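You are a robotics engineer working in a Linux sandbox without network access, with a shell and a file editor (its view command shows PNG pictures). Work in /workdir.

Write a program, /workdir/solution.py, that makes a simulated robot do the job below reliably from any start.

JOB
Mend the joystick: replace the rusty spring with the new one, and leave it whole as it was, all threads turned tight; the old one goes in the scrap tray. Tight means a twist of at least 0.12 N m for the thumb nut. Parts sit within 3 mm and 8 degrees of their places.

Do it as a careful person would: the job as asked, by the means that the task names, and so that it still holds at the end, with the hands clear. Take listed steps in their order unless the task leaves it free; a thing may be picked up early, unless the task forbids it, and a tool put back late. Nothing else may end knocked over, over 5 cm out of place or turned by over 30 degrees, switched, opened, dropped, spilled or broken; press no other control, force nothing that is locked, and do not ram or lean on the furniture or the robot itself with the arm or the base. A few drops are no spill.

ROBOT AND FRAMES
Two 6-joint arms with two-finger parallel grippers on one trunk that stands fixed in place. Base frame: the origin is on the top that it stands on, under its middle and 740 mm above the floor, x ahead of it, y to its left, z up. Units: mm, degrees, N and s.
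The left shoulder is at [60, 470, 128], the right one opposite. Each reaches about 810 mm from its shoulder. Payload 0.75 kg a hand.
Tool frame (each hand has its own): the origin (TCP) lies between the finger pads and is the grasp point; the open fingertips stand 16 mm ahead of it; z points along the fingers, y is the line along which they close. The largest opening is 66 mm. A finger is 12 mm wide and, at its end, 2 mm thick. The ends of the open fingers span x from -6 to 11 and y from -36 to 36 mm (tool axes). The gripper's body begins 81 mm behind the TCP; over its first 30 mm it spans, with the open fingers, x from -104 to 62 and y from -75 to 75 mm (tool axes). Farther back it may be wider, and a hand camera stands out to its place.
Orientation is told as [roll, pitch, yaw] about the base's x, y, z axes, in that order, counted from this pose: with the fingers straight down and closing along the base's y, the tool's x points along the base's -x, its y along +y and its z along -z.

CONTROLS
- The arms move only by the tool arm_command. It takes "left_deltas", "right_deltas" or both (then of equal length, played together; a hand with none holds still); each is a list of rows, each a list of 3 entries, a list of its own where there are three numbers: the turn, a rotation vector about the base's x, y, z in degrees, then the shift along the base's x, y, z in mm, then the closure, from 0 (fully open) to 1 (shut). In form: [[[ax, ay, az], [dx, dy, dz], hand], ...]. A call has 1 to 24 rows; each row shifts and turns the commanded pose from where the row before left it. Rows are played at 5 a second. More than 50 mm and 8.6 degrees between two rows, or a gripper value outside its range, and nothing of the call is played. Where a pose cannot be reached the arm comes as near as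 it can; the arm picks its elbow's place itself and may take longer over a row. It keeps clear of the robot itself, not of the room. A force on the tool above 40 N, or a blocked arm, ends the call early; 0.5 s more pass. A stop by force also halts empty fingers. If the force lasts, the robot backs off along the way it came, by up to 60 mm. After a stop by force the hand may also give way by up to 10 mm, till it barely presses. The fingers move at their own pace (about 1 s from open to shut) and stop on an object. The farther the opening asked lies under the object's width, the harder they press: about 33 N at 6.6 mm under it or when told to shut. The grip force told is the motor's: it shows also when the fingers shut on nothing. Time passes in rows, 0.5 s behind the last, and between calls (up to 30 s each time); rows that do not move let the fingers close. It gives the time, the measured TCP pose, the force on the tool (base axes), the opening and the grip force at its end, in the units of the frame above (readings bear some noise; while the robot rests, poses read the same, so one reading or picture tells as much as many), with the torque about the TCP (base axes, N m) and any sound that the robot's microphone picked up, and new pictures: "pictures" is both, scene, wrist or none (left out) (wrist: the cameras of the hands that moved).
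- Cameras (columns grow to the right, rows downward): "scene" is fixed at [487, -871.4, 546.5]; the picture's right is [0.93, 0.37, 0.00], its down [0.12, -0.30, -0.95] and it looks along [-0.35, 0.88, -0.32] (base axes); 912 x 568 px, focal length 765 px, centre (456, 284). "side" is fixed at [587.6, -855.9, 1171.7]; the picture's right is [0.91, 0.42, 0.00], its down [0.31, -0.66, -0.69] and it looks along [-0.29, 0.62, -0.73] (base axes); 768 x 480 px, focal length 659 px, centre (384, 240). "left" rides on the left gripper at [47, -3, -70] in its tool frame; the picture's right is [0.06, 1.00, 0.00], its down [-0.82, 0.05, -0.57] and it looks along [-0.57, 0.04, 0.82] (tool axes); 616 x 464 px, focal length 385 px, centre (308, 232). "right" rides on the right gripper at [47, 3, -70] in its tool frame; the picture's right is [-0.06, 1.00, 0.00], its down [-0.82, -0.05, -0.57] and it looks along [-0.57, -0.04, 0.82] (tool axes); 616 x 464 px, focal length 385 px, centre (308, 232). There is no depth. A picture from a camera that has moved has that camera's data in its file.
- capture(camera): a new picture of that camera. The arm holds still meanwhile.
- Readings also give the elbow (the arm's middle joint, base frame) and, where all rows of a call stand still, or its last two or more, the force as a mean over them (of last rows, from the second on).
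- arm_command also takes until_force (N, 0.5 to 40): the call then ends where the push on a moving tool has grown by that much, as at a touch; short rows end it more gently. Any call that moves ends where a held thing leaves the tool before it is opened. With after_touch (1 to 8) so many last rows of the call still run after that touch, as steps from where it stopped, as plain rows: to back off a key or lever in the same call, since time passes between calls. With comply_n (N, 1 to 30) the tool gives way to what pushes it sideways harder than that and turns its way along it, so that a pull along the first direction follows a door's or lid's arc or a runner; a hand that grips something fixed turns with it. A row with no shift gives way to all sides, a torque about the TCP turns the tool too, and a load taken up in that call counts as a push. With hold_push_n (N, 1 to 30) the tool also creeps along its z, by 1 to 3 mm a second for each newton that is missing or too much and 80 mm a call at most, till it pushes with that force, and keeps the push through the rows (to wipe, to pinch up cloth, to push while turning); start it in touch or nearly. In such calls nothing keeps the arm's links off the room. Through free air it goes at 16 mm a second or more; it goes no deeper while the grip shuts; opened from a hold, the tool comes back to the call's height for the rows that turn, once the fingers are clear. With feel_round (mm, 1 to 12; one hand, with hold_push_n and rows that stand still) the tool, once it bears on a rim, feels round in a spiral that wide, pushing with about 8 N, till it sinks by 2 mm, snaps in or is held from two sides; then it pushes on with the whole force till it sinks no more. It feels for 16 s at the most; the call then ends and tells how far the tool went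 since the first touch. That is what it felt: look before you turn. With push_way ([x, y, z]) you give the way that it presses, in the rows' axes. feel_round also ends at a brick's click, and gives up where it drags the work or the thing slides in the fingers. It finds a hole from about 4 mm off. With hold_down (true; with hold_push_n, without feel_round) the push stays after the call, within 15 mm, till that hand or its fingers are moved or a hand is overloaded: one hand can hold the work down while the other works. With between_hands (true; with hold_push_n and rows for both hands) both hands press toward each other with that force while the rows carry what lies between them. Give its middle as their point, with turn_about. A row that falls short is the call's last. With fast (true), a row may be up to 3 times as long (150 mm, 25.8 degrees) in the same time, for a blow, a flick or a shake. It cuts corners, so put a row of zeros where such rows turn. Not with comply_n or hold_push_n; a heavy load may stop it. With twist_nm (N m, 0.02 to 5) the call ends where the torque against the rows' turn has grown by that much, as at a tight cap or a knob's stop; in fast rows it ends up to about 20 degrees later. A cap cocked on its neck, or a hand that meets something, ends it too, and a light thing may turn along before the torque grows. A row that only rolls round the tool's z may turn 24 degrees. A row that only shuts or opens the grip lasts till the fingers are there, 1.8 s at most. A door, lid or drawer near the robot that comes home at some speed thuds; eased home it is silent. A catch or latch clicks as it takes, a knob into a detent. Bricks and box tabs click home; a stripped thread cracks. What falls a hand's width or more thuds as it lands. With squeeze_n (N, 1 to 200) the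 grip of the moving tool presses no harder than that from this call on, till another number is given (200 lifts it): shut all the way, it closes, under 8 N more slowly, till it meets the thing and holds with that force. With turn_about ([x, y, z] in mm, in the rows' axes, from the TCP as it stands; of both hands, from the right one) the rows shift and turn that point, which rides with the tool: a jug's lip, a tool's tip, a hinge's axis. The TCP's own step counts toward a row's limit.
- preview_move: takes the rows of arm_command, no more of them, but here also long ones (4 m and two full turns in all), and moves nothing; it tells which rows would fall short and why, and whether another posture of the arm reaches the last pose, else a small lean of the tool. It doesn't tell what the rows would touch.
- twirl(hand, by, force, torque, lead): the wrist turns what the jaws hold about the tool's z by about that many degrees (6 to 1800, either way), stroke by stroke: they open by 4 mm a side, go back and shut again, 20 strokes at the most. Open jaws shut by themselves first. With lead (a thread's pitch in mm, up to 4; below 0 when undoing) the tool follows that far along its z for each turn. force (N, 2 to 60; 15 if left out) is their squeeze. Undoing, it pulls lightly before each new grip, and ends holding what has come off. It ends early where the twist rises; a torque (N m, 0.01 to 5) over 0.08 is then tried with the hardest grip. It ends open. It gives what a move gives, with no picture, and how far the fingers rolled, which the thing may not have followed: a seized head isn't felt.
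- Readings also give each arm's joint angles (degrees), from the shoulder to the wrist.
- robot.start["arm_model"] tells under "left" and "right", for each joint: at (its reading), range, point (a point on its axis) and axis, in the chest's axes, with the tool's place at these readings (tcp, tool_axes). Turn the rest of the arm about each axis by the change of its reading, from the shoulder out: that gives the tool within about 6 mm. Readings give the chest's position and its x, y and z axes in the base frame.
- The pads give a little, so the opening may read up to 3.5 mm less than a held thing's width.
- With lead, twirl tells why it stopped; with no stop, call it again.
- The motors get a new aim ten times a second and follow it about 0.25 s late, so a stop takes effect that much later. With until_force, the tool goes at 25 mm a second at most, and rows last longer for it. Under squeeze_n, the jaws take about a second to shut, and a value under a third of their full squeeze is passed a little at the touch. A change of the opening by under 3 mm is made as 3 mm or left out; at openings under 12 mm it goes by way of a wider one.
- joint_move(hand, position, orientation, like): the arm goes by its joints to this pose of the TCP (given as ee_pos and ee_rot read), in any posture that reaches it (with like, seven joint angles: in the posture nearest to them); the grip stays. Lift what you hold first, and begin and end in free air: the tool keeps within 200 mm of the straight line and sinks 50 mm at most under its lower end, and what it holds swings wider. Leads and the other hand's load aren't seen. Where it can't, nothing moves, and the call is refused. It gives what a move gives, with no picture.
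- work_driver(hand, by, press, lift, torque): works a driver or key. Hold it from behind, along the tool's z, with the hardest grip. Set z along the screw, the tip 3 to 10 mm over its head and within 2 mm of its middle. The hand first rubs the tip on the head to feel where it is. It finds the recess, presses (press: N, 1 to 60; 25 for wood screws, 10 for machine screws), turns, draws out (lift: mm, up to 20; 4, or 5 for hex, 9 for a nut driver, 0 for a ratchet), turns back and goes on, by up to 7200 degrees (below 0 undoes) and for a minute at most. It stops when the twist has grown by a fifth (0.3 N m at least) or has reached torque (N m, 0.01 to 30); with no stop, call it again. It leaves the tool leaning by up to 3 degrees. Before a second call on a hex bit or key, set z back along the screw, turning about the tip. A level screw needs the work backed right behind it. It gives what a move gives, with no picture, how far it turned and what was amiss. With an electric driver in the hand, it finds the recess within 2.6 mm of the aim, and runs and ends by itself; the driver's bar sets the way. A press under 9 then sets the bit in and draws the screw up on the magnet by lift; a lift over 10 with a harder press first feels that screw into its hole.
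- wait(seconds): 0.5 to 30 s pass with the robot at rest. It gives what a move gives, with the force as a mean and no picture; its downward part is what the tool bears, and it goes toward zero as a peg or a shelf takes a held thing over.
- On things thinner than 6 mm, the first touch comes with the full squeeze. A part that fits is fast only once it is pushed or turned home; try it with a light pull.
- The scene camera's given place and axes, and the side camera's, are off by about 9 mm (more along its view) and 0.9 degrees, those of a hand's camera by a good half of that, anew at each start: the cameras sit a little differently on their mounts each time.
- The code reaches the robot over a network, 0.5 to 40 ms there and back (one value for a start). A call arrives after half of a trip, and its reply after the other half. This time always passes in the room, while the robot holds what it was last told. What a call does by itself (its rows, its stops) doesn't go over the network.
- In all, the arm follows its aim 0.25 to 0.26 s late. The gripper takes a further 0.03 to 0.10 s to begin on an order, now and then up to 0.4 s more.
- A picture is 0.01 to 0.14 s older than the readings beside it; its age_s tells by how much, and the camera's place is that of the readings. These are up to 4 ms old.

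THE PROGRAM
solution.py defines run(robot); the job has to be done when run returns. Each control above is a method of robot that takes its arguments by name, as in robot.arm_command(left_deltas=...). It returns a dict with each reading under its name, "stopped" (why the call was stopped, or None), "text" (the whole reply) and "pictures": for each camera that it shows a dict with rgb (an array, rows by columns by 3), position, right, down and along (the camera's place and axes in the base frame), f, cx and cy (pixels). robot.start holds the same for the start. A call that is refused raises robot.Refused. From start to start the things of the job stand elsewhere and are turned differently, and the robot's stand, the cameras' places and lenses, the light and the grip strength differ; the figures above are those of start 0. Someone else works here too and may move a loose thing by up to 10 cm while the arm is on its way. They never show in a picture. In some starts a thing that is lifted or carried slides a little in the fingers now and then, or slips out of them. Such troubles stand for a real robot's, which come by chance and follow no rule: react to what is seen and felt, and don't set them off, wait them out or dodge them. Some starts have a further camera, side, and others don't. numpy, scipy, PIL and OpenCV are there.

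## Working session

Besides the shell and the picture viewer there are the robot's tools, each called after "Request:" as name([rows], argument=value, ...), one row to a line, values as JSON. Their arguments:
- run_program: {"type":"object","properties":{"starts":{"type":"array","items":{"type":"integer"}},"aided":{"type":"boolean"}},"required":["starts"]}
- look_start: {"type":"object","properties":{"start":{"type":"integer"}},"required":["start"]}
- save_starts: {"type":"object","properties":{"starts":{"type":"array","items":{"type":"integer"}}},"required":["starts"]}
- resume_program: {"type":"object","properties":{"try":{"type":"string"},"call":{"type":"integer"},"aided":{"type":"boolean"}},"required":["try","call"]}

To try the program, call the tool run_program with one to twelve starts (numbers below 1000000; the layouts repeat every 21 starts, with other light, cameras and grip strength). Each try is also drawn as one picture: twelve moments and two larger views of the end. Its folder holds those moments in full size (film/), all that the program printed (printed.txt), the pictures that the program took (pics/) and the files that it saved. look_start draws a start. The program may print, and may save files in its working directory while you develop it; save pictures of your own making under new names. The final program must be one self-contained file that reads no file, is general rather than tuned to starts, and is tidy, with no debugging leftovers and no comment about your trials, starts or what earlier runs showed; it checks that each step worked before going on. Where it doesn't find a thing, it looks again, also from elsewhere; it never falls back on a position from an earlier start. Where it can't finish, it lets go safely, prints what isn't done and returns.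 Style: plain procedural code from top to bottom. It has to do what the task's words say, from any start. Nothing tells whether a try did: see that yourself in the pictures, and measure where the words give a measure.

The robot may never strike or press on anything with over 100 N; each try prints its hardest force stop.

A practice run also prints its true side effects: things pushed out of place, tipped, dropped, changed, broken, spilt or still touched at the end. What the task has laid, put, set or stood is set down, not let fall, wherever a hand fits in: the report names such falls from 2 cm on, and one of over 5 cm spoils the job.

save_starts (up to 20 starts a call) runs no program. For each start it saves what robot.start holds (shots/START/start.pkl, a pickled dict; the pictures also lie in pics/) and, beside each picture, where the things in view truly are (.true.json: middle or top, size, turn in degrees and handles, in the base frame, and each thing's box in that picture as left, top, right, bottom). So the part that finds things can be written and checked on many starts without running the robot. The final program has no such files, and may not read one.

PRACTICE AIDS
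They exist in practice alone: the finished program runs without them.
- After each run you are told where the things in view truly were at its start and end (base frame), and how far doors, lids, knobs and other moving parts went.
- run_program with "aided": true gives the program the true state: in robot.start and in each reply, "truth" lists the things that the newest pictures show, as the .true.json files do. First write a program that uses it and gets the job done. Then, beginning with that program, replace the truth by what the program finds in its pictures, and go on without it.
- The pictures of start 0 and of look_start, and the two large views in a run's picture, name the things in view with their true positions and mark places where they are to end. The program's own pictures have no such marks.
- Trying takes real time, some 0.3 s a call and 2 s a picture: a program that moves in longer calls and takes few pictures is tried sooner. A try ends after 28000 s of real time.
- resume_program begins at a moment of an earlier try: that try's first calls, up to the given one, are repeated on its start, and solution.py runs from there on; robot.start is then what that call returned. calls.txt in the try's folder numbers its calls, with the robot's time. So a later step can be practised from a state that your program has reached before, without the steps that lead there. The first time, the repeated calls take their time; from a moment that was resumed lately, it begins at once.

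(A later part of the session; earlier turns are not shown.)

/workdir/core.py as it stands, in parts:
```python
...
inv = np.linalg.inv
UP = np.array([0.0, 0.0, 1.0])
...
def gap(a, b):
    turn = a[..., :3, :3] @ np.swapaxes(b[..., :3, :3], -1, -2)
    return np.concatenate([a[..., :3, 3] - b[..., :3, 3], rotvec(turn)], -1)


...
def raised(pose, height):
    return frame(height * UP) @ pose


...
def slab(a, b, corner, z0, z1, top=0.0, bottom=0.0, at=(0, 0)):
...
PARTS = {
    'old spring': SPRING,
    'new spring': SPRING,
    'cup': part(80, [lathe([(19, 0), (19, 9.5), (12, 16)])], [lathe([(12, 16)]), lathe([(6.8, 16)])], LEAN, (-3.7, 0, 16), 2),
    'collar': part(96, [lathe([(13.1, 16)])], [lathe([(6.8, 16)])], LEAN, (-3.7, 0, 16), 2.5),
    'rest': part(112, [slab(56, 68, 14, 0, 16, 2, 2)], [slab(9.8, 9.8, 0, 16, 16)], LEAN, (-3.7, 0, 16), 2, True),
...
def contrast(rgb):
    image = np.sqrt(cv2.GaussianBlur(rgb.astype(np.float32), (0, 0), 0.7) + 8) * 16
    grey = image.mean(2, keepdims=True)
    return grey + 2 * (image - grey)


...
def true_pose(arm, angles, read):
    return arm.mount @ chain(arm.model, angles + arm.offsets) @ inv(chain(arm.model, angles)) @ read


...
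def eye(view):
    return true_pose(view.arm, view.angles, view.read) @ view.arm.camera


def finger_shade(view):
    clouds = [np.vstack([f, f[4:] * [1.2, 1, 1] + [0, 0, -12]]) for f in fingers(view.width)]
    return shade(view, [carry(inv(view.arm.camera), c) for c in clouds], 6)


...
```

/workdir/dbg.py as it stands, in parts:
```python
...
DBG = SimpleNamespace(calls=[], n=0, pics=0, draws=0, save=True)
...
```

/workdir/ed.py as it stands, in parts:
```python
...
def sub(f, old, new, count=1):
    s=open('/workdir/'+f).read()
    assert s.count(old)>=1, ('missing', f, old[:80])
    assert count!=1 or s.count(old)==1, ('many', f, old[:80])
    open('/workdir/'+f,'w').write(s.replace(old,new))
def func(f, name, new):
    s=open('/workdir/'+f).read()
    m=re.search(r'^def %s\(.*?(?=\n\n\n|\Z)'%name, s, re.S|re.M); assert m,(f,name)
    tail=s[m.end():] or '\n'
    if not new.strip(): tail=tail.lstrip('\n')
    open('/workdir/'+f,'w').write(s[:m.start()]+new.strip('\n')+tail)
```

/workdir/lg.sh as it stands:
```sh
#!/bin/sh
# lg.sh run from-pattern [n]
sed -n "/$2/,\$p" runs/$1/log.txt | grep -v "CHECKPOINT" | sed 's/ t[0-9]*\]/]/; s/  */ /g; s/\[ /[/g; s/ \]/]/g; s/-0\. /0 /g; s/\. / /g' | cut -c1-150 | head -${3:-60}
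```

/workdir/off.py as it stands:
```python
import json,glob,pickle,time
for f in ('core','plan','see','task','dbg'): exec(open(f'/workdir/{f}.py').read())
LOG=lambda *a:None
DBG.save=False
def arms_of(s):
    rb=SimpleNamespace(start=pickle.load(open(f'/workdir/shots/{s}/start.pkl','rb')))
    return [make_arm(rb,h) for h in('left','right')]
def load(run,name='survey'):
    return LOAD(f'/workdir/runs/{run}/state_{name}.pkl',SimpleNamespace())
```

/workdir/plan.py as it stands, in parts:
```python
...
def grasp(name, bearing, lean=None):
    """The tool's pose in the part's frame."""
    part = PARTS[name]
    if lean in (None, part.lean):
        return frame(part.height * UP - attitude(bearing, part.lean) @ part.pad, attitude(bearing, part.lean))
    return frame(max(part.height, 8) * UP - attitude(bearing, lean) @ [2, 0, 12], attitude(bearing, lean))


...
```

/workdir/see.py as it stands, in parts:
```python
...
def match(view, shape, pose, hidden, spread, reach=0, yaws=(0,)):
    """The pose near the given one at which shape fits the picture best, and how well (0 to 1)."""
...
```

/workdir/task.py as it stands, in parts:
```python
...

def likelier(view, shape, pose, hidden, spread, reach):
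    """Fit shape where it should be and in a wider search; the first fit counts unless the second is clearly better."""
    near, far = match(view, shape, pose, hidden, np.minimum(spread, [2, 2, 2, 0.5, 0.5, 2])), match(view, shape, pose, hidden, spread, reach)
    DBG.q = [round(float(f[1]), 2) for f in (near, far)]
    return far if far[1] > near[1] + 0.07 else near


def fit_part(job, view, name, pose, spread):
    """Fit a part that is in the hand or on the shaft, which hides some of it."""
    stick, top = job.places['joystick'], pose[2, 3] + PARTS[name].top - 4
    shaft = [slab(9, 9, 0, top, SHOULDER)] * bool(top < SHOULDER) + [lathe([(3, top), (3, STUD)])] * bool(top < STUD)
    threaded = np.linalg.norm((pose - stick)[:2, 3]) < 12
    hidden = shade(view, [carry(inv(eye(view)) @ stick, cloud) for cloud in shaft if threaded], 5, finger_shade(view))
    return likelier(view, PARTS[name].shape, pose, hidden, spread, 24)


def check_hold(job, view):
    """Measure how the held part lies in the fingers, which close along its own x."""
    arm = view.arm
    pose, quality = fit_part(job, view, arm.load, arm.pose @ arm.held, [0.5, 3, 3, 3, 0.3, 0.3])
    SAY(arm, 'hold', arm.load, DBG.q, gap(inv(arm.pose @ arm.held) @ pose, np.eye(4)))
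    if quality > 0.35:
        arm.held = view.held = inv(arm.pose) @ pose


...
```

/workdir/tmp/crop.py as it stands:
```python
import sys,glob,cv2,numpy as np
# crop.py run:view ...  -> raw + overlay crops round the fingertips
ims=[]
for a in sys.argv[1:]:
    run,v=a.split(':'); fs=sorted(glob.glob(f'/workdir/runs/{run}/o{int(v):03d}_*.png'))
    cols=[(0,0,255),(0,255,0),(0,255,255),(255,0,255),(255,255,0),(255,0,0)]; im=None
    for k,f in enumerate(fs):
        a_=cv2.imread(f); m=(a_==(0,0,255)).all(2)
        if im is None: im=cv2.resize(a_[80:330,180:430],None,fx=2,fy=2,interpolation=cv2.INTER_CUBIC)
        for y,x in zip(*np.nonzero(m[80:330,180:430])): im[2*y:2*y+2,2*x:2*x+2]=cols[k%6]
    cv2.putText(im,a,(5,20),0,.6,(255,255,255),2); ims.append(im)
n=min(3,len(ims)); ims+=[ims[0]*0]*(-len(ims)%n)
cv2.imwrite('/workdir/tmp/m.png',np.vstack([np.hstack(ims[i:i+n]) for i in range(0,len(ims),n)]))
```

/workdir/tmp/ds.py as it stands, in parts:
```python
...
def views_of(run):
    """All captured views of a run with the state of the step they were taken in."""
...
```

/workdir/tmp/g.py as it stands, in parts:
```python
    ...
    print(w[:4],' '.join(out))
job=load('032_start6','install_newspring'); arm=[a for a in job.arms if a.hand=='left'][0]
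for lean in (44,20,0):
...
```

View /workdir/tmp/m.png

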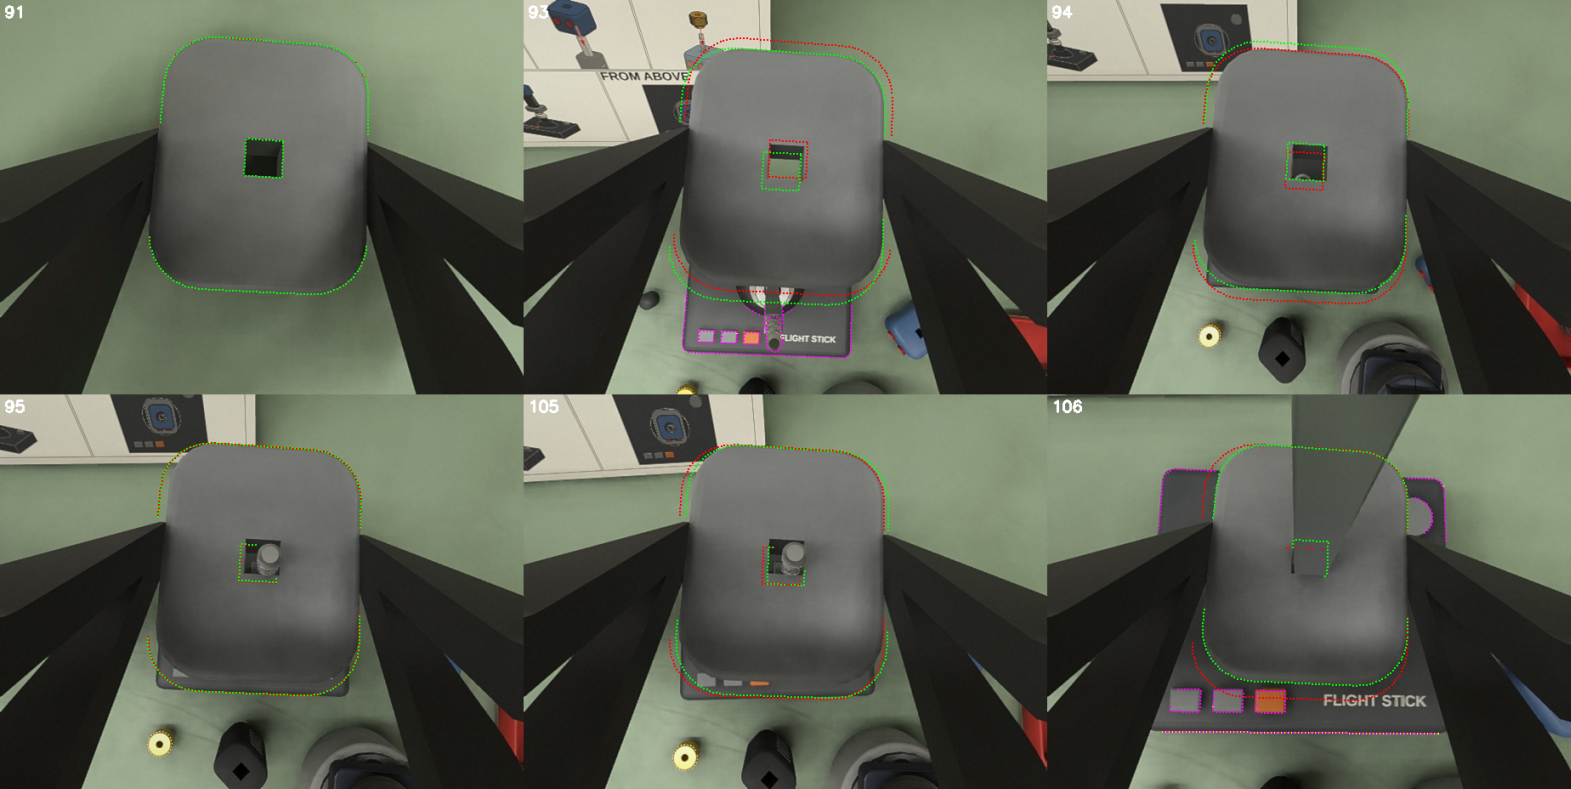

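```bash
cd /workdir && cat tmp/ds.py; grep -H " hold " runs/03[2-4]*/log.txt | python3 -c "
import sys,re
for l in sys.stdin:
    m=re.search(r'hold (.*?) \[([\d.]+), ([\d.]+)\] \[(.*)\]',l)
    v=[float(x) for x in m[4].split()]
    if (float(m[3])>float(m[2])+.15 and m[1]!='new spring') or abs(v[2])>3.9: print(re.sub(' +',' ',l.strip().replace('runs/','').replace('/log.txt','')))
"
```

```text
exec(open('/workdir/off.py').read())
import os
def views_of(run):
    """All captured views of a run with the state of the step they were taken in."""
    d=f'/workdir/runs/{run}'
    L=pickle.load(open(d+'/log.pkl','rb'))
    caps=[(int(l.split()[0]),float(l.split()[1])) for l in open(d+'/calls.txt') if 'capture' in l]
    pics=sorted((f for f in glob.glob(d+'/pics/*.png') if not os.path.basename(f).startswith('000')),key=lambda f:int(os.path.basename(f).split('_')[0]))
    job=load(run); out=[]
    for v,((n,t),f) in enumerate(zip(caps,pics)):
        hand=os.path.basename(f).split('_')[1][:-4]
        if hand not in('left','right'): continue
        r=[c for c in L if c['time_s']<=t+0.05 and c['hand']==hand][-1]
        arm=[a for a in job.arms if a.hand==hand][0]
        meta=json.load(open(f[:-3]+'json')); rgb=cv2.imread(f)[:,:,::-1].copy()
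        turn=Rotation.from_euler('xyz',r[hand+'_ee_rot'],degrees=True).as_matrix()
        out.append(SimpleNamespace(number=v,call=n,arm=arm,rgb=rgb,k=lens(meta),angles=np.array(r[hand+'_joint angles'])[JOINTS],read=frame(r[hand+'_ee_pos'],turn@TOOL_DOWN),width=r[hand+'_gripper_width'],load=None,held=None,aim=r['aim'],force=r[hand+'_ft_force']))
    return job,out
def free_fits(run):
    job,views=views_of(run); views={v.number:v for v in views}
    stacked=['old spring']+ORDER; J=job.places['joystick']; rows=[]; name=None; heldv=set(); insp=set()
    lines=open(f'/workdir/runs/{run}/log.txt').read().split('\n')
    for l in lines:
        m=re.match(r'\[\w c\d+ v(\d+) t\d+\] (hold|inspect) ',l)
        if m: (heldv if m[2]=='hold' else insp).add(int(m[1]))
    for l in lines:
        if l.startswith('CHECKPOINT') and 'survey' not in l and 'failed' not in l:
            st=load(run,l.split()[1]); stacked=st.stacked; J=st.places['joystick']; step,name=l.split()[1].rsplit('_',1); name=name.replace('spring',' spring')
        m=re.match(r'\[\w c\d+ v(\d+) t\d+\] (stick \d|sight)',l)
        if not m or int(m[1]) not in views: continue
        v=views[int(m[1])]; v.image=contrast(v.rgb); S=list(stacked); hidden=finger_shade(v)
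        if v.number in heldv or v.number in insp:
            S=[s for s in S if s!=name]
            if v.number in heldv: P=true_pose(v.arm,v.angles,v.read,v.arm.offsets); P=P@inv(grasp(name,90))
            else: P=raised(J,227 if name=='nut' else PARTS[name].seat)
            hidden=shade(v,[carry(inv(eye(v))@P,PARTS[name].hull)],22,hidden)
        shape=[c-150*UP for c in stick_shape(S)]
        pose,q=match(v,shape,raised(J,150),hidden,[8,8,8,1,1,3],24)
        pose,q=match(v,shape,pose,hidden,[8,8,8,3,3,3],0)
        n=len(contours(v,[carry(inv(eye(v))@pose,c) for c in shape],hidden)[0])
        rows.append(dict(v=v.number,hand=v.arm.hand,name=name,angles=v.angles,read=v.read,seen=inv(eye(v))@pose,pose=pose,q=q,n=n,held=v.number in heldv,aim=v.aim,width=v.width))
        v.image=None
    for a in job.arms: a.robot=None
    pickle.dump((job.arms,rows),open(f'/workdir/tmp/ff_{run}.pkl','wb'))
    return rows
if __name__=='__main__':
    for run in sys.argv[1:]: free_fits(run)Traceback (most recent call last):
  File "<string>", line 5, in <module>
    v=[float(x) for x in m[4].split()]
                         ~^^^
TypeError: 'NoneType' object is not subscriptable
```

```bash
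cd /workdir && cp core.py plan.py see.py task.py body.py tmp/ && mkdir -p old/v034 && cp core.py plan.py see.py task.py body.py old/v034/ && grep -H "\] hold " runs/03[2-4]*/log.txt | python3 -c "
import sys,re
for l in sys.stdin:
    m=re.search(r'hold (.*?) \[([\d.]+), ([\d.]+)\] \[(.*)\]',l)
    if not m: continue
    v=[float(x) for x in m[4].split()]
    if (float(m[3])>float(m[2])+.15 and m[1]!='new spring') or abs(v[2])>3.9: print(re.sub(' +',' ',l.strip().replace('runs/','').replace('/log.txt','')))
"
python3 - <<'E'
from ed import *
func('task.py','likelier','''
def likelier(view, shape, pose, hidden, spread, reach, drops=(0,)):
    """Fit shape where it should be and in wider searches; the first fit counts unless another is clearly better."""
    near = match(view, shape, pose, hidden, np.minimum(spread, [2, 2, 2, 0.5, 0.5, 2]))
    far = max((match(view, shape, raised(pose, -drop), hidden, spread, reach) for drop in drops), key=lambda fit: fit[1])
    DBG.q = [round(float(f[1]), 2) for f in (near, far)]
    return far if far[1] > near[1] + 0.07 else near
''')
sub('task.py','def fit_part(job, view, name, pose, spread):','def fit_part(job, view, name, pose, spread, drops=(0,)):')
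sub('task.py','return likelier(view, PARTS[name].shape, pose, hidden, spread, 24)','return likelier(view, PARTS[name].shape, pose, hidden, spread, 24, drops)')
sub('task.py','[0.5, 3, 3, 3, 0.3, 0.3])','[0.5, 3, 3, 3, 0.3, 0.3], (0, 4, 8, -4))')
E
cat > tmp/h.py <<'E'
exec(open('/workdir/tmp/ds.py').read().split('def free_fits')[0])
def held_seq(run,name,vs):
    job,views=views_of(run); views={v.number:v for v in views}
    job.places['joystick']=load(run,'install_'+name.replace(' ','')).places['joystick']
    held=None
    for n in vs:
        v=views[n]; v.image=contrast(v.rgb); arm=v.arm
        arm.pose=true_pose(arm,v.angles,v.read); arm.load=name
        if held is None: held=inv(grasp(name,90))
        arm.held=held; t=time.time(); check_hold(job,v); held=arm.held
    print(time.time()-t)
SAY=lambda arm,*a: print(*a)
if __name__=='__main__':
    held_seq('034_start8','rest',[91,91,93,94,95,96,97,98,99,100,101,105,106])
E
python3 tmp/h.py
```

```text
032_start8:[l c363 v51 t465] hold grip [0.43, 0.82] [ 0.1 0.6 -6. 0.9 -0.1 0.1]
032_start8:[l c645 v84 t844] hold cup [0.42, 0.81] [ 0. 0.6 0.4 4.2 -0.1 -0. ]
032_start8:[l c653 v85 t852] hold cup [0.51, 0.89] [-0. 0.4 0.3 3.7 -0.2 0. ]
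034_start11:[l c356 v49 t475] hold grip [0.4, 0.93] [ 0. -0.6 -3.9 -0.9 0.1 0. ]
034_start11:[r c529 v69 t699] hold old spring [0.7, 0.91] [-0. -0.9 -1.4 -2.9 0. 0. ]
034_start11:[l c814 v105 t1051] hold grip [0.36, 0.59] [ 0.7 -0. -2.4 -0.1 0.1 0.1]
034_start12:[l c371 v52 t472] hold grip [0.72, 0.89] [-0.5 0. -1.4 0.9 0.1 0. ]
034_start13:[l c809 v103 t1076] hold grip [0.26, 0.53] [-0. -0.3 -3.4 -0.4 0.1 -0. ]
034_start14:[l c543 v71 t699] hold new spring [0.31, 0.45] [ 2.1 1.4 -7.2 -1.2 0.4 0. ]
034_start14:[l c553 v74 t711] hold new spring [0.51, 0.59] [-1.8 -0.4 -4. 0.3 -0.3 -0. ]
034_start14:[l c774 v102 t985] hold grip [0.22, 0.63] [-1.3 0.5 -3.8 0.9 -0.2 0.1]
034_start18:[l c287 v42 t368] hold nut [0.18, 0.88] [-0.2 -2. -1.1 0.6 -0. 0. ]
034_start18:[l c701 v96 t886] hold rest [0.94, 0.38] [ 0. 0. -5.3 -0.7 0. 0.1]
034_start18:[l c741 v101 t935] hold grip [0.22, 0.56] [ 0.1 -0.2 -4. -0.2 -0.1 0. ]
034_start6:[l c359 v51 t456] hold grip [0.72, 0.93] [-0.5 -0.2 -1.9 0.3 -0.3 0. ]
034_start8:[l c632 v82 t831] hold cup [0.44, 0.91] [-0.1 0.6 0.3 4. -0.2 -0. ]
034_start8:[l c731 v93 t952] hold rest [0.08, 0.35] [-1.3 -2.6 -1.6 2.3 -0.2 0.2]
034_start8:[l c854 v106 t1072] hold rest [0.28, 0.75] [ 1.4 2.6 -4.1 -2.2 -0.1 -0.6]
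hold rest [0.97, 0.97] [ 0.1 -0.5 -1.1 -0.3 -0.1 -0. ]
hold rest [0.98, 0.97] [ 0.  -0.  -0.  -0.1 -0.1 -0. ]
hold rest [0.11, 0.86] [-0.1 -0.4 -6.  -0.5  0.1  0.2]
hold rest [0.84, 0.84] [-0.  -0.   0.   0.1  0.   0.1]
hold rest [0.88, 0.88] [-0.   0.   0.   0.1  0.  -0. ]
hold rest [0.89, 0.9] [-0.1  0.2 -0.1  0.1  0.   0.1]
hold rest [0.89, 0.89] [ 0.   0.   0.1  0.4  0.  -0. ]
hold rest [0.93, 0.92] [ 0.   0.   0.   0.2  0.  -0. ]
hold rest [0.92, 0.92] [ 0.   0.   0.1  0.2  0.  -0.1]
hold rest [0.92, 0.92] [-0.   0.  -0.1  0.  -0.   0.1]
hold rest [0.93, 0.93] [ 0.   0.   0.   0.1  0.  -0. ]
hold rest [0.88, 0.88] [ 0.   0.1  0.1  0.3 -0.   0. ]
hold rest [0.79, 0.79] [ 0.   0.1  0.2  0.   0.1 -0.1]
0.41089773178100586
```

```bash
cd /workdir && for r in 13 14 18; do ./lg.sh 034_start$r "===== install grip" 60 | sed '/install head/q' | grep -v "stick \|down 1[3-9]" | cut -c1-100 | head -24; done; python3 tmp/crop.py 034_start13:101 034_start13:103 034_start13:104 034_start18:100 034_start18:101 034_start18:103
```

```text
[l c788 v99] ===== install grip
[l c795 v100] spot grip [0.92, 0.92] [0 0 -1 0 -0.5 -0.]
[l c799 v100] closed on grip width 28.5 miss [0.2 -0.3 0.9 -0.1 0.2 0.3] F [0.7 -1.1 3.8]
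[l c801 v101] hold grip [0.55, 0.55] [0.6 0.2 -0.8 -0.2 0.1 0.]
[l c809 v103] hold grip [0.26, 0.53] [0 -0.3 -3.4 -0.4 0.1 -0.]
[l c812 v104] hold grip [0.57, 0.57] [-0.1 0 -0.1 0 0 -0.]
[l c814 v104] down 242.5 [-0.7 0.2 -0.6 -0.1 0.1 -0.3] F [1 -8.1 4.2]
[l c815 v104] down 227.9 [-0.7 -0.5 -0.8 0.3 0.3 -0.2] F [2.8 -14.6 6.5]
[l c817 v104] down 217.5 [0.2 0.3 -1 -0.3 0 0.4] F [1.4 -8.5 2.2]
[l c819 v104] down 210.0 [0.3 0.8 5.8 -1.1 -0.3 -0.1] F [0.7 -3.4 6.9]
[l c822 v105] hold grip [0.58, 0.57] [0.1 0 0 0 0 -0.]
[l c825 v105] down 210.0 [-0.3 0.5 5.9 -0.9 0 2.6] F [0.7 -8 11.8]
[l c828 v106] hold grip [0.57, 0.56] [0 0 0 0 0 -0.]
[l c833 v106] down 210.0 [1 0.5 5.8 -1.2 -0.4 0.1] F [1.4 -9.7 15.6]
[l c836 v107] hold grip [0.56, 0.55] [0 0 0 0 0 -0.]
[l c841 v107] down 217.5 [1 0.7 -0.7 0 -0.2 2.5] F [-1 5.2 -10.3]
[l c843 v107] down 210.0 [0.5 1 5.5 -1.2 -0.3 2.8] F [-0.2 -6.2 9.3]
[l c846 v108] hold grip [0.57, 0.57] [0 0 0.1 0 0 0.]
[l c851 v108] down 210.0 [-0.4 0.9 5.8 -1.2 -0.2 -2.6] F [-0.2 -6.6 10.]
[l c854 v109] hold grip [0.59, 0.6] [0 0 0 0 0 -0.]
[l c859 v109] down 210.0 [-0.6 -1 -2.1 -0.2 -0.1 0.1] F [2.7 -15.4 8.7]
[l c867 v109] down 127 [-0.5 1.3 0.5 0.5 0 0.] F [2.2 -15.6 7.7]
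[l c871 v110] inspect grip q 0.86 [-1 -0.6 -0.3 -0.1 0.5 -0.4]
[l c872 v110] ===== install head
[l c748 v98] ===== install grip
[l c754 v99] spot grip [0.89, 0.89] [1.9 1.2 -2 -0.4 -0.1 0.1]
[l c763 v99] closed on grip width 28.5 miss [0.8 0.2 1 0 -0.2 -0.] F [9.1 -10.7 8.4]
[l c765 v100] hold grip [0.49, 0.52] [-0.1 0.1 -1.4 0 0 0.]
[l c774 v102] hold grip [0.22, 0.63] [-1.3 0.5 -3.8 0.9 -0.2 0.1]
[l c777 v103] hold grip [0.64, 0.64] [-0.1 0.1 0.1 0 0.1 -0.]
[l c780 v103] down 250.0 [0.1 -1 -0.1 0 0 0.2] F [0.1 5.8 -6.6]
[l c782 v103] down 242.5 [-1.3 1 0.6 0.1 0.2 -0.4] F [-0.6 -1.6 2.6]
[l c783 v103] down 229.1 [-0.2 -1 -3 0.4 0.3 -0.1] F [1.8 -10.2 5.3]
[l c786 v103] down 217.5 [1.3 0.3 1.4 0 -0.3 0.] F [-1.6 10.3 -7.2]
[l c788 v103] down 210.0 [0.3 0.8 4.7 -0.5 -0.2 -0.] F [1.1 -0.3 12.9]
[l c791 v104] hold grip [0.61, 0.61] [-0.1 0 0 0 0.1 0.]
[l c797 v104] down 217.5 [0 0.8 0.1 0.1 0.2 2.6] F [-0.4 -2.5 3.1]
[l c799 v104] down 210.0 [-0.8 0.8 4.5 -0.6 -0.4 2.5] F [-0.6 3.1 9.8]
[l c802 v105] hold grip [0.62, 0.63] [0 0 0 0 0 -0.]
[l c807 v105] down 210.0 [0.8 1.2 4 -0.5 -0.3 0.3] F [2.3 -3 11.9]
[l c810 v106] hold grip [0.62, 0.62] [0 0 0 0 0.1 -0.]
[l c814 v106] down 210.0 [0.3 1.2 1.2 0 -0.1 2.7] F [2.5 -6 4.3]
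[l c822 v106] down 127 [-0.5 0.4 -0.5 -0.2 0 -0.] F [-0.5 1.9 2.2]
[l c826 v107] inspect grip q 0.80 [-0.2 -0.5 -0.7 0.4 0.5 0.4]
[l c827 v107] ===== install head
[l c724 v98] ===== install grip
[l c730 v99] spot grip [0.96, 0.96] [-0.4 -0.3 -2.3 0.3 0.2 0.]
[l c734 v99] closed on grip width 28.6 miss [0.2 -0.2 0.2 0.2 0 -0.1] F [0.1 4 2.2]
[l c736 v100] hold grip [0.58, 0.49] [0.5 -0.1 -1.8 0 0 0.]
[l c741 v101] hold grip [0.22, 0.56] [0.1 -0.2 -4 -0.2 -0.1 0.]
[l c744 v102] hold grip [0.55, 0.55] [0 0 -0.1 0 -0.1 -0.]
[l c745 v102] down 250.0 [0.2 0.4 0.3 0 -0.4 0.1] F [3.7 -8.9 5.7]
[l c746 v102] down 242.5 [-1.7 0 0.3 -0.1 0.1 -0.3] F [1.7 -10 6.]
[l c747 v102] down 228.8 [-0.4 0.4 0.7 -0.5 -0.1 -0.] F [2.5 -10.9 4.8]
[l c748 v102] down 217.5 [0 0 0.3 -0.2 -0.2 -0.1] F [1.9 -12 4.2]
[l c750 v102] down 210.0 [-0.1 0.3 4.2 -0.9 -0.1 -0.] F [1.8 -7.1 12.5]
[l c753 v103] hold grip [0.56, 0.56] [0.1 0 0 0 0 0.]
[l c758 v103] down 210.0 [0.1 -0.9 3.4 -1.1 -0.2 2.6] F [1 -6.1 11.5]
[l c761 v104] hold grip [0.84, 0.84] [-1.1 -0.1 0.2 0.1 -0.1 -0.]
[l c766 v104] down 210.0 [1.3 0.6 3.8 -0.8 -0.3 0.2] F [1.5 -4.5 13.8]
[l c769 v105] hold grip [0.86, 0.86] [-0.1 0 0 0 0.1 0.]
[l c774 v105] down 210.0 [0.8 0.7 3.7 -0.9 -0.3 2.5] F [0.5 -2.2 7.1]
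[l c777 v106] hold grip [0.84, 0.84] [0 0 0 0 0 0.]
[l c782 v106] down 210.0 [-0.1 -0.2 3.5 -0.7 -0.4 -2.5] F [3.7 -6.8 15.3]
[l c785 v107] hold grip [0.85, 0.85] [0 0 0 0 0 -0.]
[l c789 v107] down 210.0 [0.1 -0.6 -0.1 0.1 -0.2 0.1] F [2.9 -5.9 3.2]
[l c797 v107] down 127 [0.2 1 2 0.1 -0.5 0.3] F [6 -8.3 9.5]
[l c801 v108] inspect grip q 0.91 [-0.6 0.9 -0.4 -0.2 0.3 -0.5]
[l c802 v108] ===== install head
```

View /workdir/tmp/m.png

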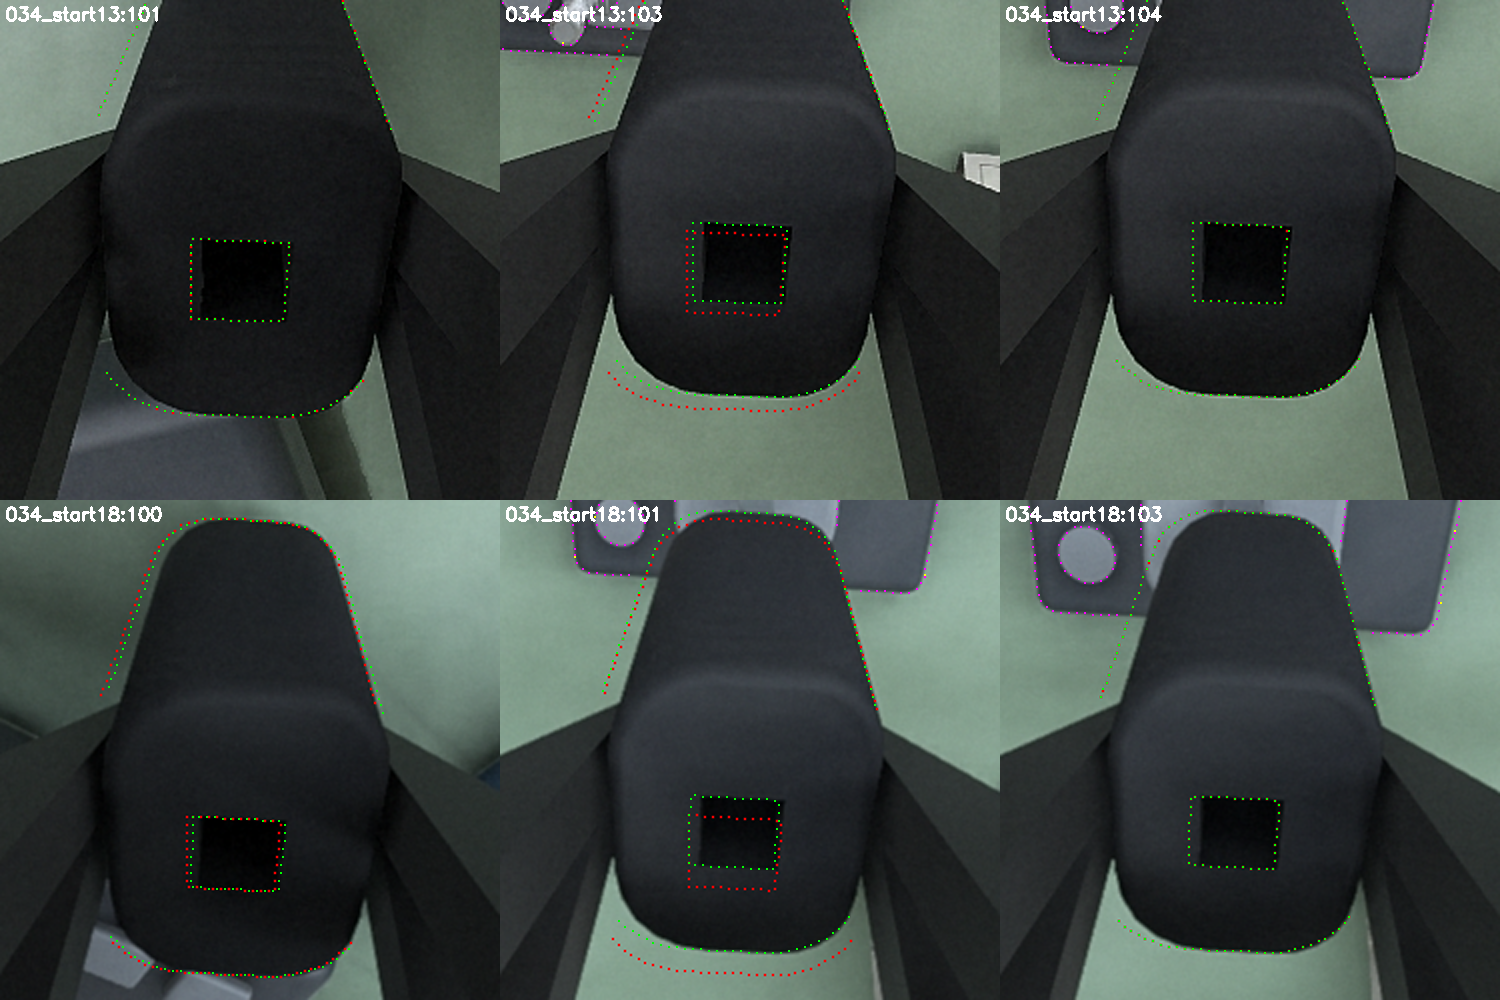

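```bash
cd /workdir && cat > tmp/g.py <<'E'
exec(open('/workdir/tmp/ds.py').read().split('def free_fits')[0])
data=[]
for run in sorted(os.listdir('/workdir/runs')):
    if not run.startswith('034'): continue
    L=[int(m[1]) for m in re.finditer(r' v(\d+) t\d+\] hold grip',open(f'/workdir/runs/{run}/log.txt').read())]
    job,views=views_of(run); views={v.number:v for v in views}
    for n in L[:1]+L[2:4]:
        if n in views:
            v=views[n]; v.image=contrast(v.rgb); data.append((run,v))
print(len(data),[v.width for r,v in data])
def shape_of(wt,dt,wb,db,z1,hw,hd):
    return [np.vstack([slab(wt,dt,11*min(wt/32,1),z1,60,2,0.01),slab(wb,db,11,0,4,0.01,2)]),slab(hw,hd,0,60,60)]
def score(p,show=False):
    S=shape_of(*p); out=[]
    for k,(run,v) in enumerate(data):
        P=true_pose(v.arm,v.angles,v.read); hid=finger_shade(v)
        if not hasattr(v,'p'): v.p,_=likelier(v,S,P@inv(grasp('grip',90)),hid,[0.3,3,3,3,.3,.3],24,(0,4,8))
        g=inv(P)@v.p; g[1,3]=0; g=P@g
        pose,q=match(v,S,g,hid,[0.5,3,3,3,.3,.3])
        out.append(np.r_[q,gap(grasp('grip',90)@inv(P)@pose,np.eye(4))])
        if show: print(run,v.number,v.width,round(q,2),out[-1][1:])
    return np.mean([o[0] for o in out])
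p=np.array([29.5,40,32,40,45,9,9.8]); best=score(p); print(best,score([32,40,32,40,45,9.8,9.8]))
for step in (1,.5):
  for i in range(7):
    for s in (1,-1):
      while True:
        c=p.copy(); c[i]+=s*step*[1,1,1,1,8,.5,.5][i]; f=score(c)
        if f>best+.002: p,best=c,f
        else: break
  print(p,best,flush=True)
score(p,True)
E
time python3 tmp/g.py
```

```text
34 [31.0, 28.2, 28.2, 31.0, 28.4, 28.4, 28.5, 28.5, 28.5, 30.9, 28.3, 28.3, 28.6, 28.6, 28.6, 30.9, 28.6, 28.6, 31.0, 28.4, 28.4, 31.0, 28.6, 28.6, 31.1, 28.5, 28.5, 31.0, 28.5, 28.5, 30.9, 28.2, 28.2, 31.1]
0.6282721913391968 0.5663646375463545
[29.5 40.  30.  42.  45.   9.5  9.8] 0.7166564347640607
[29.5 40.  30.  42.  45.   9.8  9.8] 0.7200802806216087
034_start11 48 31.0 0.53 [ 0.1  1.7 -1.1  4.  -0.   0. ]
034_start11 105 28.2 0.86 [-0.4  1.3 -2.9  0.6 -0.1  0.1]
034_start11 106 28.2 0.85 [-0.4  1.3 -2.9  0.6 -0.2  0.1]
034_start12 52 31.0 0.45 [-0.3 -1.4  0.8  0.2 -0.3 -0. ]
034_start12 100 28.4 0.75 [ 0.2  3.1 -1.5  1.2 -0.4  0.1]
034_start12 102 28.4 0.72 [ 0.2  3.  -1.5  1.1 -0.4  0.1]
034_start13 52 28.5 0.68 [-0.6  1.4 -2.3  0.6  0.   0. ]
034_start13 101 28.5 0.86 [-0.4  1.6 -0.4  0.7 -0.1 -0. ]
034_start13 103 28.5 0.85 [-0.5  1.4 -4.1  0.3 -0.  -0. ]
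034_start14 48 30.9 0.48 [-0.2 -0.1  1.3  0.7 -0.1  0. ]
034_start14 100 28.3 0.71 [ 0.4  2.8 -1.8  0.7 -0.3  0. ]
034_start14 102 28.3 0.86 [ 0.3  2.3 -5.8 -0.2 -0.2  0.1]
034_start15 48 28.6 0.72 [-0.5  1.5 -1.5  0.7 -0.   0.1]
034_start15 96 28.6 0.86 [-0.5  0.8 -1.3  0.7  0.   0. ]
034_start15 98 28.6 0.87 [-0.5  0.7 -1.3  0.7 -0.   0. ]
034_start16 52 30.9 0.47 [ 0.2  1.7 -0.9  1.   0.   0.1]
034_start16 102 28.6 0.88 [-0.5  0.8 -2.2  0.6 -0.1 -0. ]
034_start16 104 28.6 0.85 [-0.5  0.7 -2.3  0.5 -0.1 -0. ]
034_start17 48 31.0 0.51 [ 0.3 -0.1  2.7  0.8  0.   0. ]
034_start17 97 28.4 0.86 [-0.4  0.9 -4.1  0.6 -0.3  0.1]
034_start17 99 28.4 0.81 [-0.4  0.9 -4.1  0.6 -0.3  0. ]
034_start18 52 31.0 0.52 [-0.3 -0.8  1.1  1.5 -0.1 -0. ]
034_start18 100 28.6 0.88 [-0.3  1.6 -2.2  0.8 -0.2  0. ]
034_start18 101 28.6 0.86 [-0.5  1.5 -6.2  0.6 -0.   0.1]
034_start2 46 31.1 0.51 [-0.2  2.  -0.1  3.1 -0.4  0. ]
034_start2 96 28.5 0.86 [-0.2  1.6 -0.4  0.8 -0.7 -0. ]
034_start2 98 28.5 0.82 [-0.3  1.5 -0.5  0.7 -0.6 -0. ]
034_start6 51 31.0 0.44 [-0.2 -0.3  0.6  1.4 -0.4  0. ]
034_start6 98 28.5 0.83 [-0.3  0.4 -1.3  0.7 -0.6  0.1]
034_start6 100 28.5 0.79 [-0.3  0.3 -1.5  0.6 -0.4  0. ]
034_start8 48 30.9 0.45 [-0.1 -0.6  2.   1.2  0.1  0. ]
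034_start8 109 28.2 0.87 [-0.   1.1 -0.7  0.8 -0.4  0. ]
034_start8 111 28.2 0.81 [-0.1  1.  -0.7  0.7 -0.4  0. ]
034_start9 48 31.1 0.42 [ 0.1  0.7  0.6  0.9 -0.1 -0. ]
real	0m47.558s
user	0m37.683s
sys	0m2.366s
```

```bash
cd /workdir && cat > tmp/g2.py <<'E'
exec(open('/workdir/tmp/g.py').read().split('def shape_of')[0])
data=[d for d in data if d[1].width<30]
def shape_of(v,pad,ey,ez):
    s=(v.width+pad)/32
    return [(c-30*UP)*[s,s**-ey,s**-ez]+30*UP for c in PARTS['grip'].shape]
def score(p,show=False):
    out=[]
    for k,(run,v) in enumerate(data):
        S=shape_of(v,*p)
        P=true_pose(v.arm,v.angles,v.read); hid=finger_shade(v)
        if not hasattr(v,'p'): v.p,_=likelier(v,S,P@inv(grasp('grip',90)),hid,[0.3,3,3,3,.3,.3],24,(0,4,8))
        g=inv(P)@v.p; g[1,3]=0; g=P@g
        pose,q=match(v,S,g,hid,[0.5,3,3,3,.3,.3])
        out.append(np.r_[q,gap(grasp('grip',90)@inv(P)@pose,np.eye(4))])
        if show: print(run,v.number,v.width,round(q,2),out[-1][1:])
    return np.mean(out,0)
np.set_printoptions(precision=2)
for p in [(1.1,.5,0),(0.6,.5,0),(0.1,.5,0),(-.4,.5,0),(0.6,0,0),(0.6,.25,0),(0.6,.75,0),(0.6,.5,.5),(0.1,.5,.5),(0.1,.25,.25),(0.6,.25,.25)]: print(p,score(p))
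E
time python3 tmp/g2.py
```

```text
34 [31.0, 28.2, 28.2, 31.0, 28.4, 28.4, 28.5, 28.5, 28.5, 30.9, 28.3, 28.3, 28.6, 28.6, 28.6, 30.9, 28.6, 28.6, 31.0, 28.4, 28.4, 31.0, 28.6, 28.6, 31.1, 28.5, 28.5, 31.0, 28.5, 28.5, 30.9, 28.2, 28.2, 31.1]
(1.1, 0.5, 0) [ 0.72 -0.3   1.08 -2.95 -0.06 -0.13 -0.01]
(0.6, 0.5, 0) [ 0.63 -0.26  1.06 -2.64  0.2  -0.13 -0.01]
(0.1, 0.5, 0) [ 0.57 -0.13  1.15 -2.79  0.21 -0.1  -0.01]
(-0.4, 0.5, 0) [ 0.51  0.02  0.8  -2.94 -0.27 -0.13  0.  ]
(0.6, 0, 0) [ 0.79 -0.26  0.03 -1.13  0.08 -0.1   0.  ]
(0.6, 0.25, 0) [ 0.68 -0.29  0.52 -2.27 -0.18 -0.13 -0.  ]
(0.6, 0.75, 0) [ 0.57 -0.25  1.47 -3.24  0.25 -0.13 -0.02]
(0.6, 0.5, 0.5) [ 0.58 -0.27  1.24 -3.33  0.73 -0.1  -0.03]
(0.1, 0.5, 0.5) [ 0.48 -0.16  1.15 -2.67  1.01 -0.16 -0.04]
(0.1, 0.25, 0.25) [ 0.6  -0.16  0.92 -2.45  0.77 -0.15  0.  ]
(0.6, 0.25, 0.25) [ 0.66 -0.27  0.69 -2.79  0.16 -0.13 -0.01]
real	0m28.866s
user	0m27.305s
sys	0m0.906s
```

```bash
cd /workdir && sed -i 's/^for p in .*/for p in [(1.1,0,0),(1.5,0,0),(2,0,0),(2.5,0,0),(1.5,.15,0),(1.5,.3,0),(2,.3,0),(1.5,0,.2)]: print(p,score(p))/' tmp/g2.py && python3 tmp/g2.py
```

```text
34 [31.0, 28.2, 28.2, 31.0, 28.4, 28.4, 28.5, 28.5, 28.5, 30.9, 28.3, 28.3, 28.6, 28.6, 28.6, 30.9, 28.6, 28.6, 31.0, 28.4, 28.4, 31.0, 28.6, 28.6, 31.1, 28.5, 28.5, 31.0, 28.5, 28.5, 30.9, 28.2, 28.2, 31.1]
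(1.1, 0, 0) [ 0.81 -0.29  0.21 -1.55 -0.02 -0.14  0.02]
(1.5, 0, 0) [ 0.78 -0.26  0.38 -1.75  0.   -0.14 -0.01]
(2, 0, 0) [ 0.67 -0.19  0.51 -1.87  0.02 -0.17  0.01]
(2.5, 0, 0) [ 0.63  0.06  0.36 -1.75 -0.02 -0.21  0.05]
(1.5, 0.15, 0) [ 0.8  -0.31  0.65 -2.26 -0.08 -0.14  0.  ]
(1.5, 0.3, 0) [ 0.82 -0.32  0.83 -2.68 -0.17 -0.16  0.02]
(2, 0.3, 0) [ 0.73 -0.27  0.89 -2.61 -0.07 -0.17  0.  ]
(1.5, 0, 0.2) [ 0.79 -0.27  0.48 -2.17  0.08 -0.13 -0.  ]
```

```bash
cd /workdir && grep -h "!!" runs/03[2-4]*/log.txt | sed 's/^\[[^]]*\] !! //; s/row [0-9]*/row N/; s/\] \[ *[-0-9].*//' | sort | uniq -c; grep -c "FAILED" runs/034*/log.txt | tr '\n' ' '; grep -h "FAILED\|no route\|preview" runs/034*/log.txt | cut -c1-140 | sed 's/^\[[^]]*\] //' | cut -c1-24 | sort | uniq -c | sort -rn | head; for r in runs/034*; do echo -n "$(grep -c ' press ' $r/log.txt):$(grep ' press ' $r/log.txt | tail -1 | sed 's/.*F//') "; done; grep -h "\] inspect " runs/034*/log.txt | grep -v "spring\|nut" | sed 's/^\[[^]]*\] inspect //' | sort | awk '{printf "%s | ", $0} NR%3==0{print ""}' | sed 's/  */ /g' | cut -c1-170
```

```text
     19  ['heard: pop'
     15  ['heard: snap'
     12 stopped in row N (left hand): the torque grew by the amount asked; the commanded pose is now the me [
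     34 stopped in row N (left hand): the torque grew by the amount asked; the commanded pose is now the mea [
runs/034_start11/log.txt:0 runs/034_start12/log.txt:0 runs/034_start13/log.txt:0 runs/034_start14/log.txt:0 runs/034_start15/log.txt:0 runs/034_start16/log.txt:0 runs/034_start17/log.txt:0 runs/034_start18/log.txt:0 runs/034_start2/log.txt:0 runs/034_start6/log.txt:1 runs/034_start8/log.txt:0 runs/034_start9/log.txt:0       1 no route to [161.4 100.8
      1 no route to [161.3 102.2
      1 no route to [161.2 100.7
      1 no route to [160.9 103.6
      1 no route to [160.3 105. 
      1 no route to [156.6 486.1
      1 no route to [153.5  99.6
      1 no route to [152.9 105.5
      1 no route to [152.9 100.2
      1 no route to [152.6 100.9
9: [ 0.   1.3 12.9] 9: [  4.9 -10.6  18. ] 10: [ 1.7 -6.6 18.5] 11: [-0.8 -1.5 19.1] 15: [ 0.9 -2.2 22.8] 12: [-0.7 -5.5 22.4] 9: [-3.5  2.  18.4] 10: [-0.7 -3.8 20.2] 7: [-0.5 -0.7 14.4] 10: [-0.7  0.9 26.9] 8: [-0.5  3.4 15.6] 0: cap q 0.50 [-4.2 -1.2 7.8 -0.1 -0. 0.1] | cap q 0.78 [-0.4 -0.1 1.7 -0.1 -0. 0. ] | cap q 0.84 [-1. 0.2 2.4 -0.1 -0.1 0.1] | 
cap q 0.85 [-0.7 -0.3 1.5 0.1 -0. -0. ] | cap q 0.87 [-1.3 -0.5 1.3 -0.1 -0. 0.2] | cap q 0.88 [-1.3 -0.8 1.7 0.1 -0.1 -0. ] | 
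cap q 0.89 [-0.8 0.3 2. -0.1 -0.1 0. ] | cap q 0.90 [-0.5 -0.6 1.2 0. 0. 0.1] | cap q 0.93 [-0.3 0.1 0.3 -0. -0.1 0. ] | 
cap q 0.96 [-0.1 0.3 0.2 -0.2 0. -0.2] | cap q 0.96 [-0.5 -0.1 1.4 -0. -0. 0.2] | collar q 0.43 [ 0.2 -0. 2.6 0.1 -0.1 0.1] | 
collar q 0.43 [ 0.3 -0.7 3.9 0.2 -0.1 -0.1] | collar q 0.43 [-0.4 -0.3 2.5 0.2 -0. 0. ] | collar q 0.45 [ 0. 0.3 3.8 0.1 -0. -0. ] | 
collar q 0.46 [ 0.1 -0.2 2.8 0.1 -0.1 -0.1] | collar q 0.56 [ 0.5 -0.5 0.1 0.1 0. -0. ] | collar q 0.64 [ 0.7 -0.1 -0.4 0.1 -0.1 -0.1] | 
collar q 0.71 [-0.3 -0.4 0.2 -0. 0.1 0.1] | collar q 0.76 [-0.4 -0.5 -0.2 0. -0. -0. ] | collar q 1.00 [ 0. 0.3 -0.1 -0.1 -0. 0. ] | 
collar q 1.00 [ 0.3 0.9 -0.4 -0.3 0.1 -0.2] | collar q 1.00 [ 0.4 0.2 -0.3 -0.1 0. 0.1] | collar q 1.00 [-0.1 0.1 0.1 0.1 0.4 -0.1] | 
collar q 1.00 [-0.5 0.1 -0.4 0. 0.2 0. ] | collar q 1.00 [-0.5 -0. -0.3 0.1 -0.1 0. ] | collar q 1.00 [-0.8 -0. 0.3 -0.1 0. -0. ] | 
cup q 0.68 [ 0. 0.5 1.6 -0.1 0.1 0.1] | cup q 0.71 [ 0.5 0. 1.4 -0.1 0.1 -0. ] | cup q 0.71 [ 0.9 -0.2 1.5 -0. 0. -0. ] | 
cup q 0.72 [-0.4 0.4 1.5 -0. -0.1 0.3] | cup q 0.72 [-0.6 0.1 1.6 -0. -0.1 -0. ] | cup q 0.74 [ 0.1 -0.1 1.2 -0. -0.1 -0. ] | 
cup q 0.74 [-0.6 -0.2 1. -0.2 -0.2 -0.1] | cup q 0.75 [-0.1 0.5 1.7 0.1 -0.1 0.1] | cup q 0.75 [-0.3 0.3 2.1 0.1 -0.1 0.1] | 
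cup q 0.76 [ 0.4 0. 1.4 0. -0. 0.1] | cup q 0.76 [-0.7 0.2 1.5 0.1 -0. -0.1] | cup q 0.79 [-0.5 -0. 0.9 -0.1 -0. 0.4] | 
grip q 0.77 [-0.6 -0.4 -0.6 0.2 0.1 -0.2] | grip q 0.80 [-0.2 -0.5 -0.7 0.4 0.5 0.4] | grip q 0.81 [ 1. 0. -0.7 -0.6 -0.6 -0.7] | 
grip q 0.82 [-0.8 -0.3 -0.5 -0.3 0.6 -0.2] | grip q 0.84 [-0.4 0.1 -0.3 -0.4 0.4 -0.7] | grip q 0.84 [-1.1 -0.5 -0.4 -0.1 0.6 -0.2] | 
grip q 0.85 [-0.9 -0.4 -0.6 -0.2 0.4 -0.7] | grip q 0.86 [-0.8 0.5 -0.7 -0.3 0.4 -0.6] | grip q 0.86 [-1. -0.6 -0.3 -0.1 0.5 -0.4] | 
grip q 0.88 [-0.8 0.4 -0.5 -0.3 0.5 -0.4] | grip q 0.91 [-0.6 0.9 -0.4 -0.2 0.3 -0.5] | head q 0.80 [ 0.6 -0.2 -1.4 -0.2 -0.3 -0.6] | 
head q 0.81 [ 0.3 -0.2 0.1 -0. 0.3 0.1] | head q 0.87 [ 0.3 0.4 0.3 -0.1 0.3 -0.2] | head q 0.87 [ 0.6 -0.2 0.3 -0.3 0.3 -0.2] | 
head q 0.89 [ 0.2 -0.8 0.3 -0.2 0.1 0. ] | head q 0.89 [ 0.6 -0. -0.4 -0.3 0.1 0.1] | head q 0.90 [ 0.3 0.1 -0.3 -0.1 0.2 -0.4] | 
head q 0.91 [-0.3 0. -1.3 -0.2 0.1 0.2] | head q 0.92 [-0. -0.3 -1.1 0. 0.1 0.1] | head q 0.93 [ 0.4 0.3 -1.2 -0.2 -0. -0. ] | 
head q 0.93 [ 0.6 0.5 0.4 -0. -0.1 0. ] | rest q 0.79 [-0.3 -0.6 -0.9 -0. 0.1 0.3] | rest q 0.84 [-0.5 -0.2 -0.3 0.1 0. 0.1] | 
rest q 0.85 [-0.6 0.2 -0.6 -0.3 -0. 0. ] | rest q 0.88 [-0.4 -0.1 -0.2 0.1 -0.1 0.1] | rest q 0.97 [ 0.3 0.1 0.3 -0.3 -0.1 2.7] | 
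rest q 0.97 [-0.5 -0.2 -0.5 0.2 0. -0. ] | rest q 0.97 [-0.5 -0.5 -0.3 0.1 -0.3 -0.1] | rest q 0.98 [-0.6 -0. -0.2 0.2 -0.1 -0.1] | 
rest q 0.99 [-0. -0.3 0.5 -0.3 0.1 -0.1] | rest q 0.99 [-0.1 -0.4 0.3 -0.3 -0.1 0. ] | rest q 0.99 [-0.3 0.1 -0.2 -0.1 0.1 0.2] | 
```

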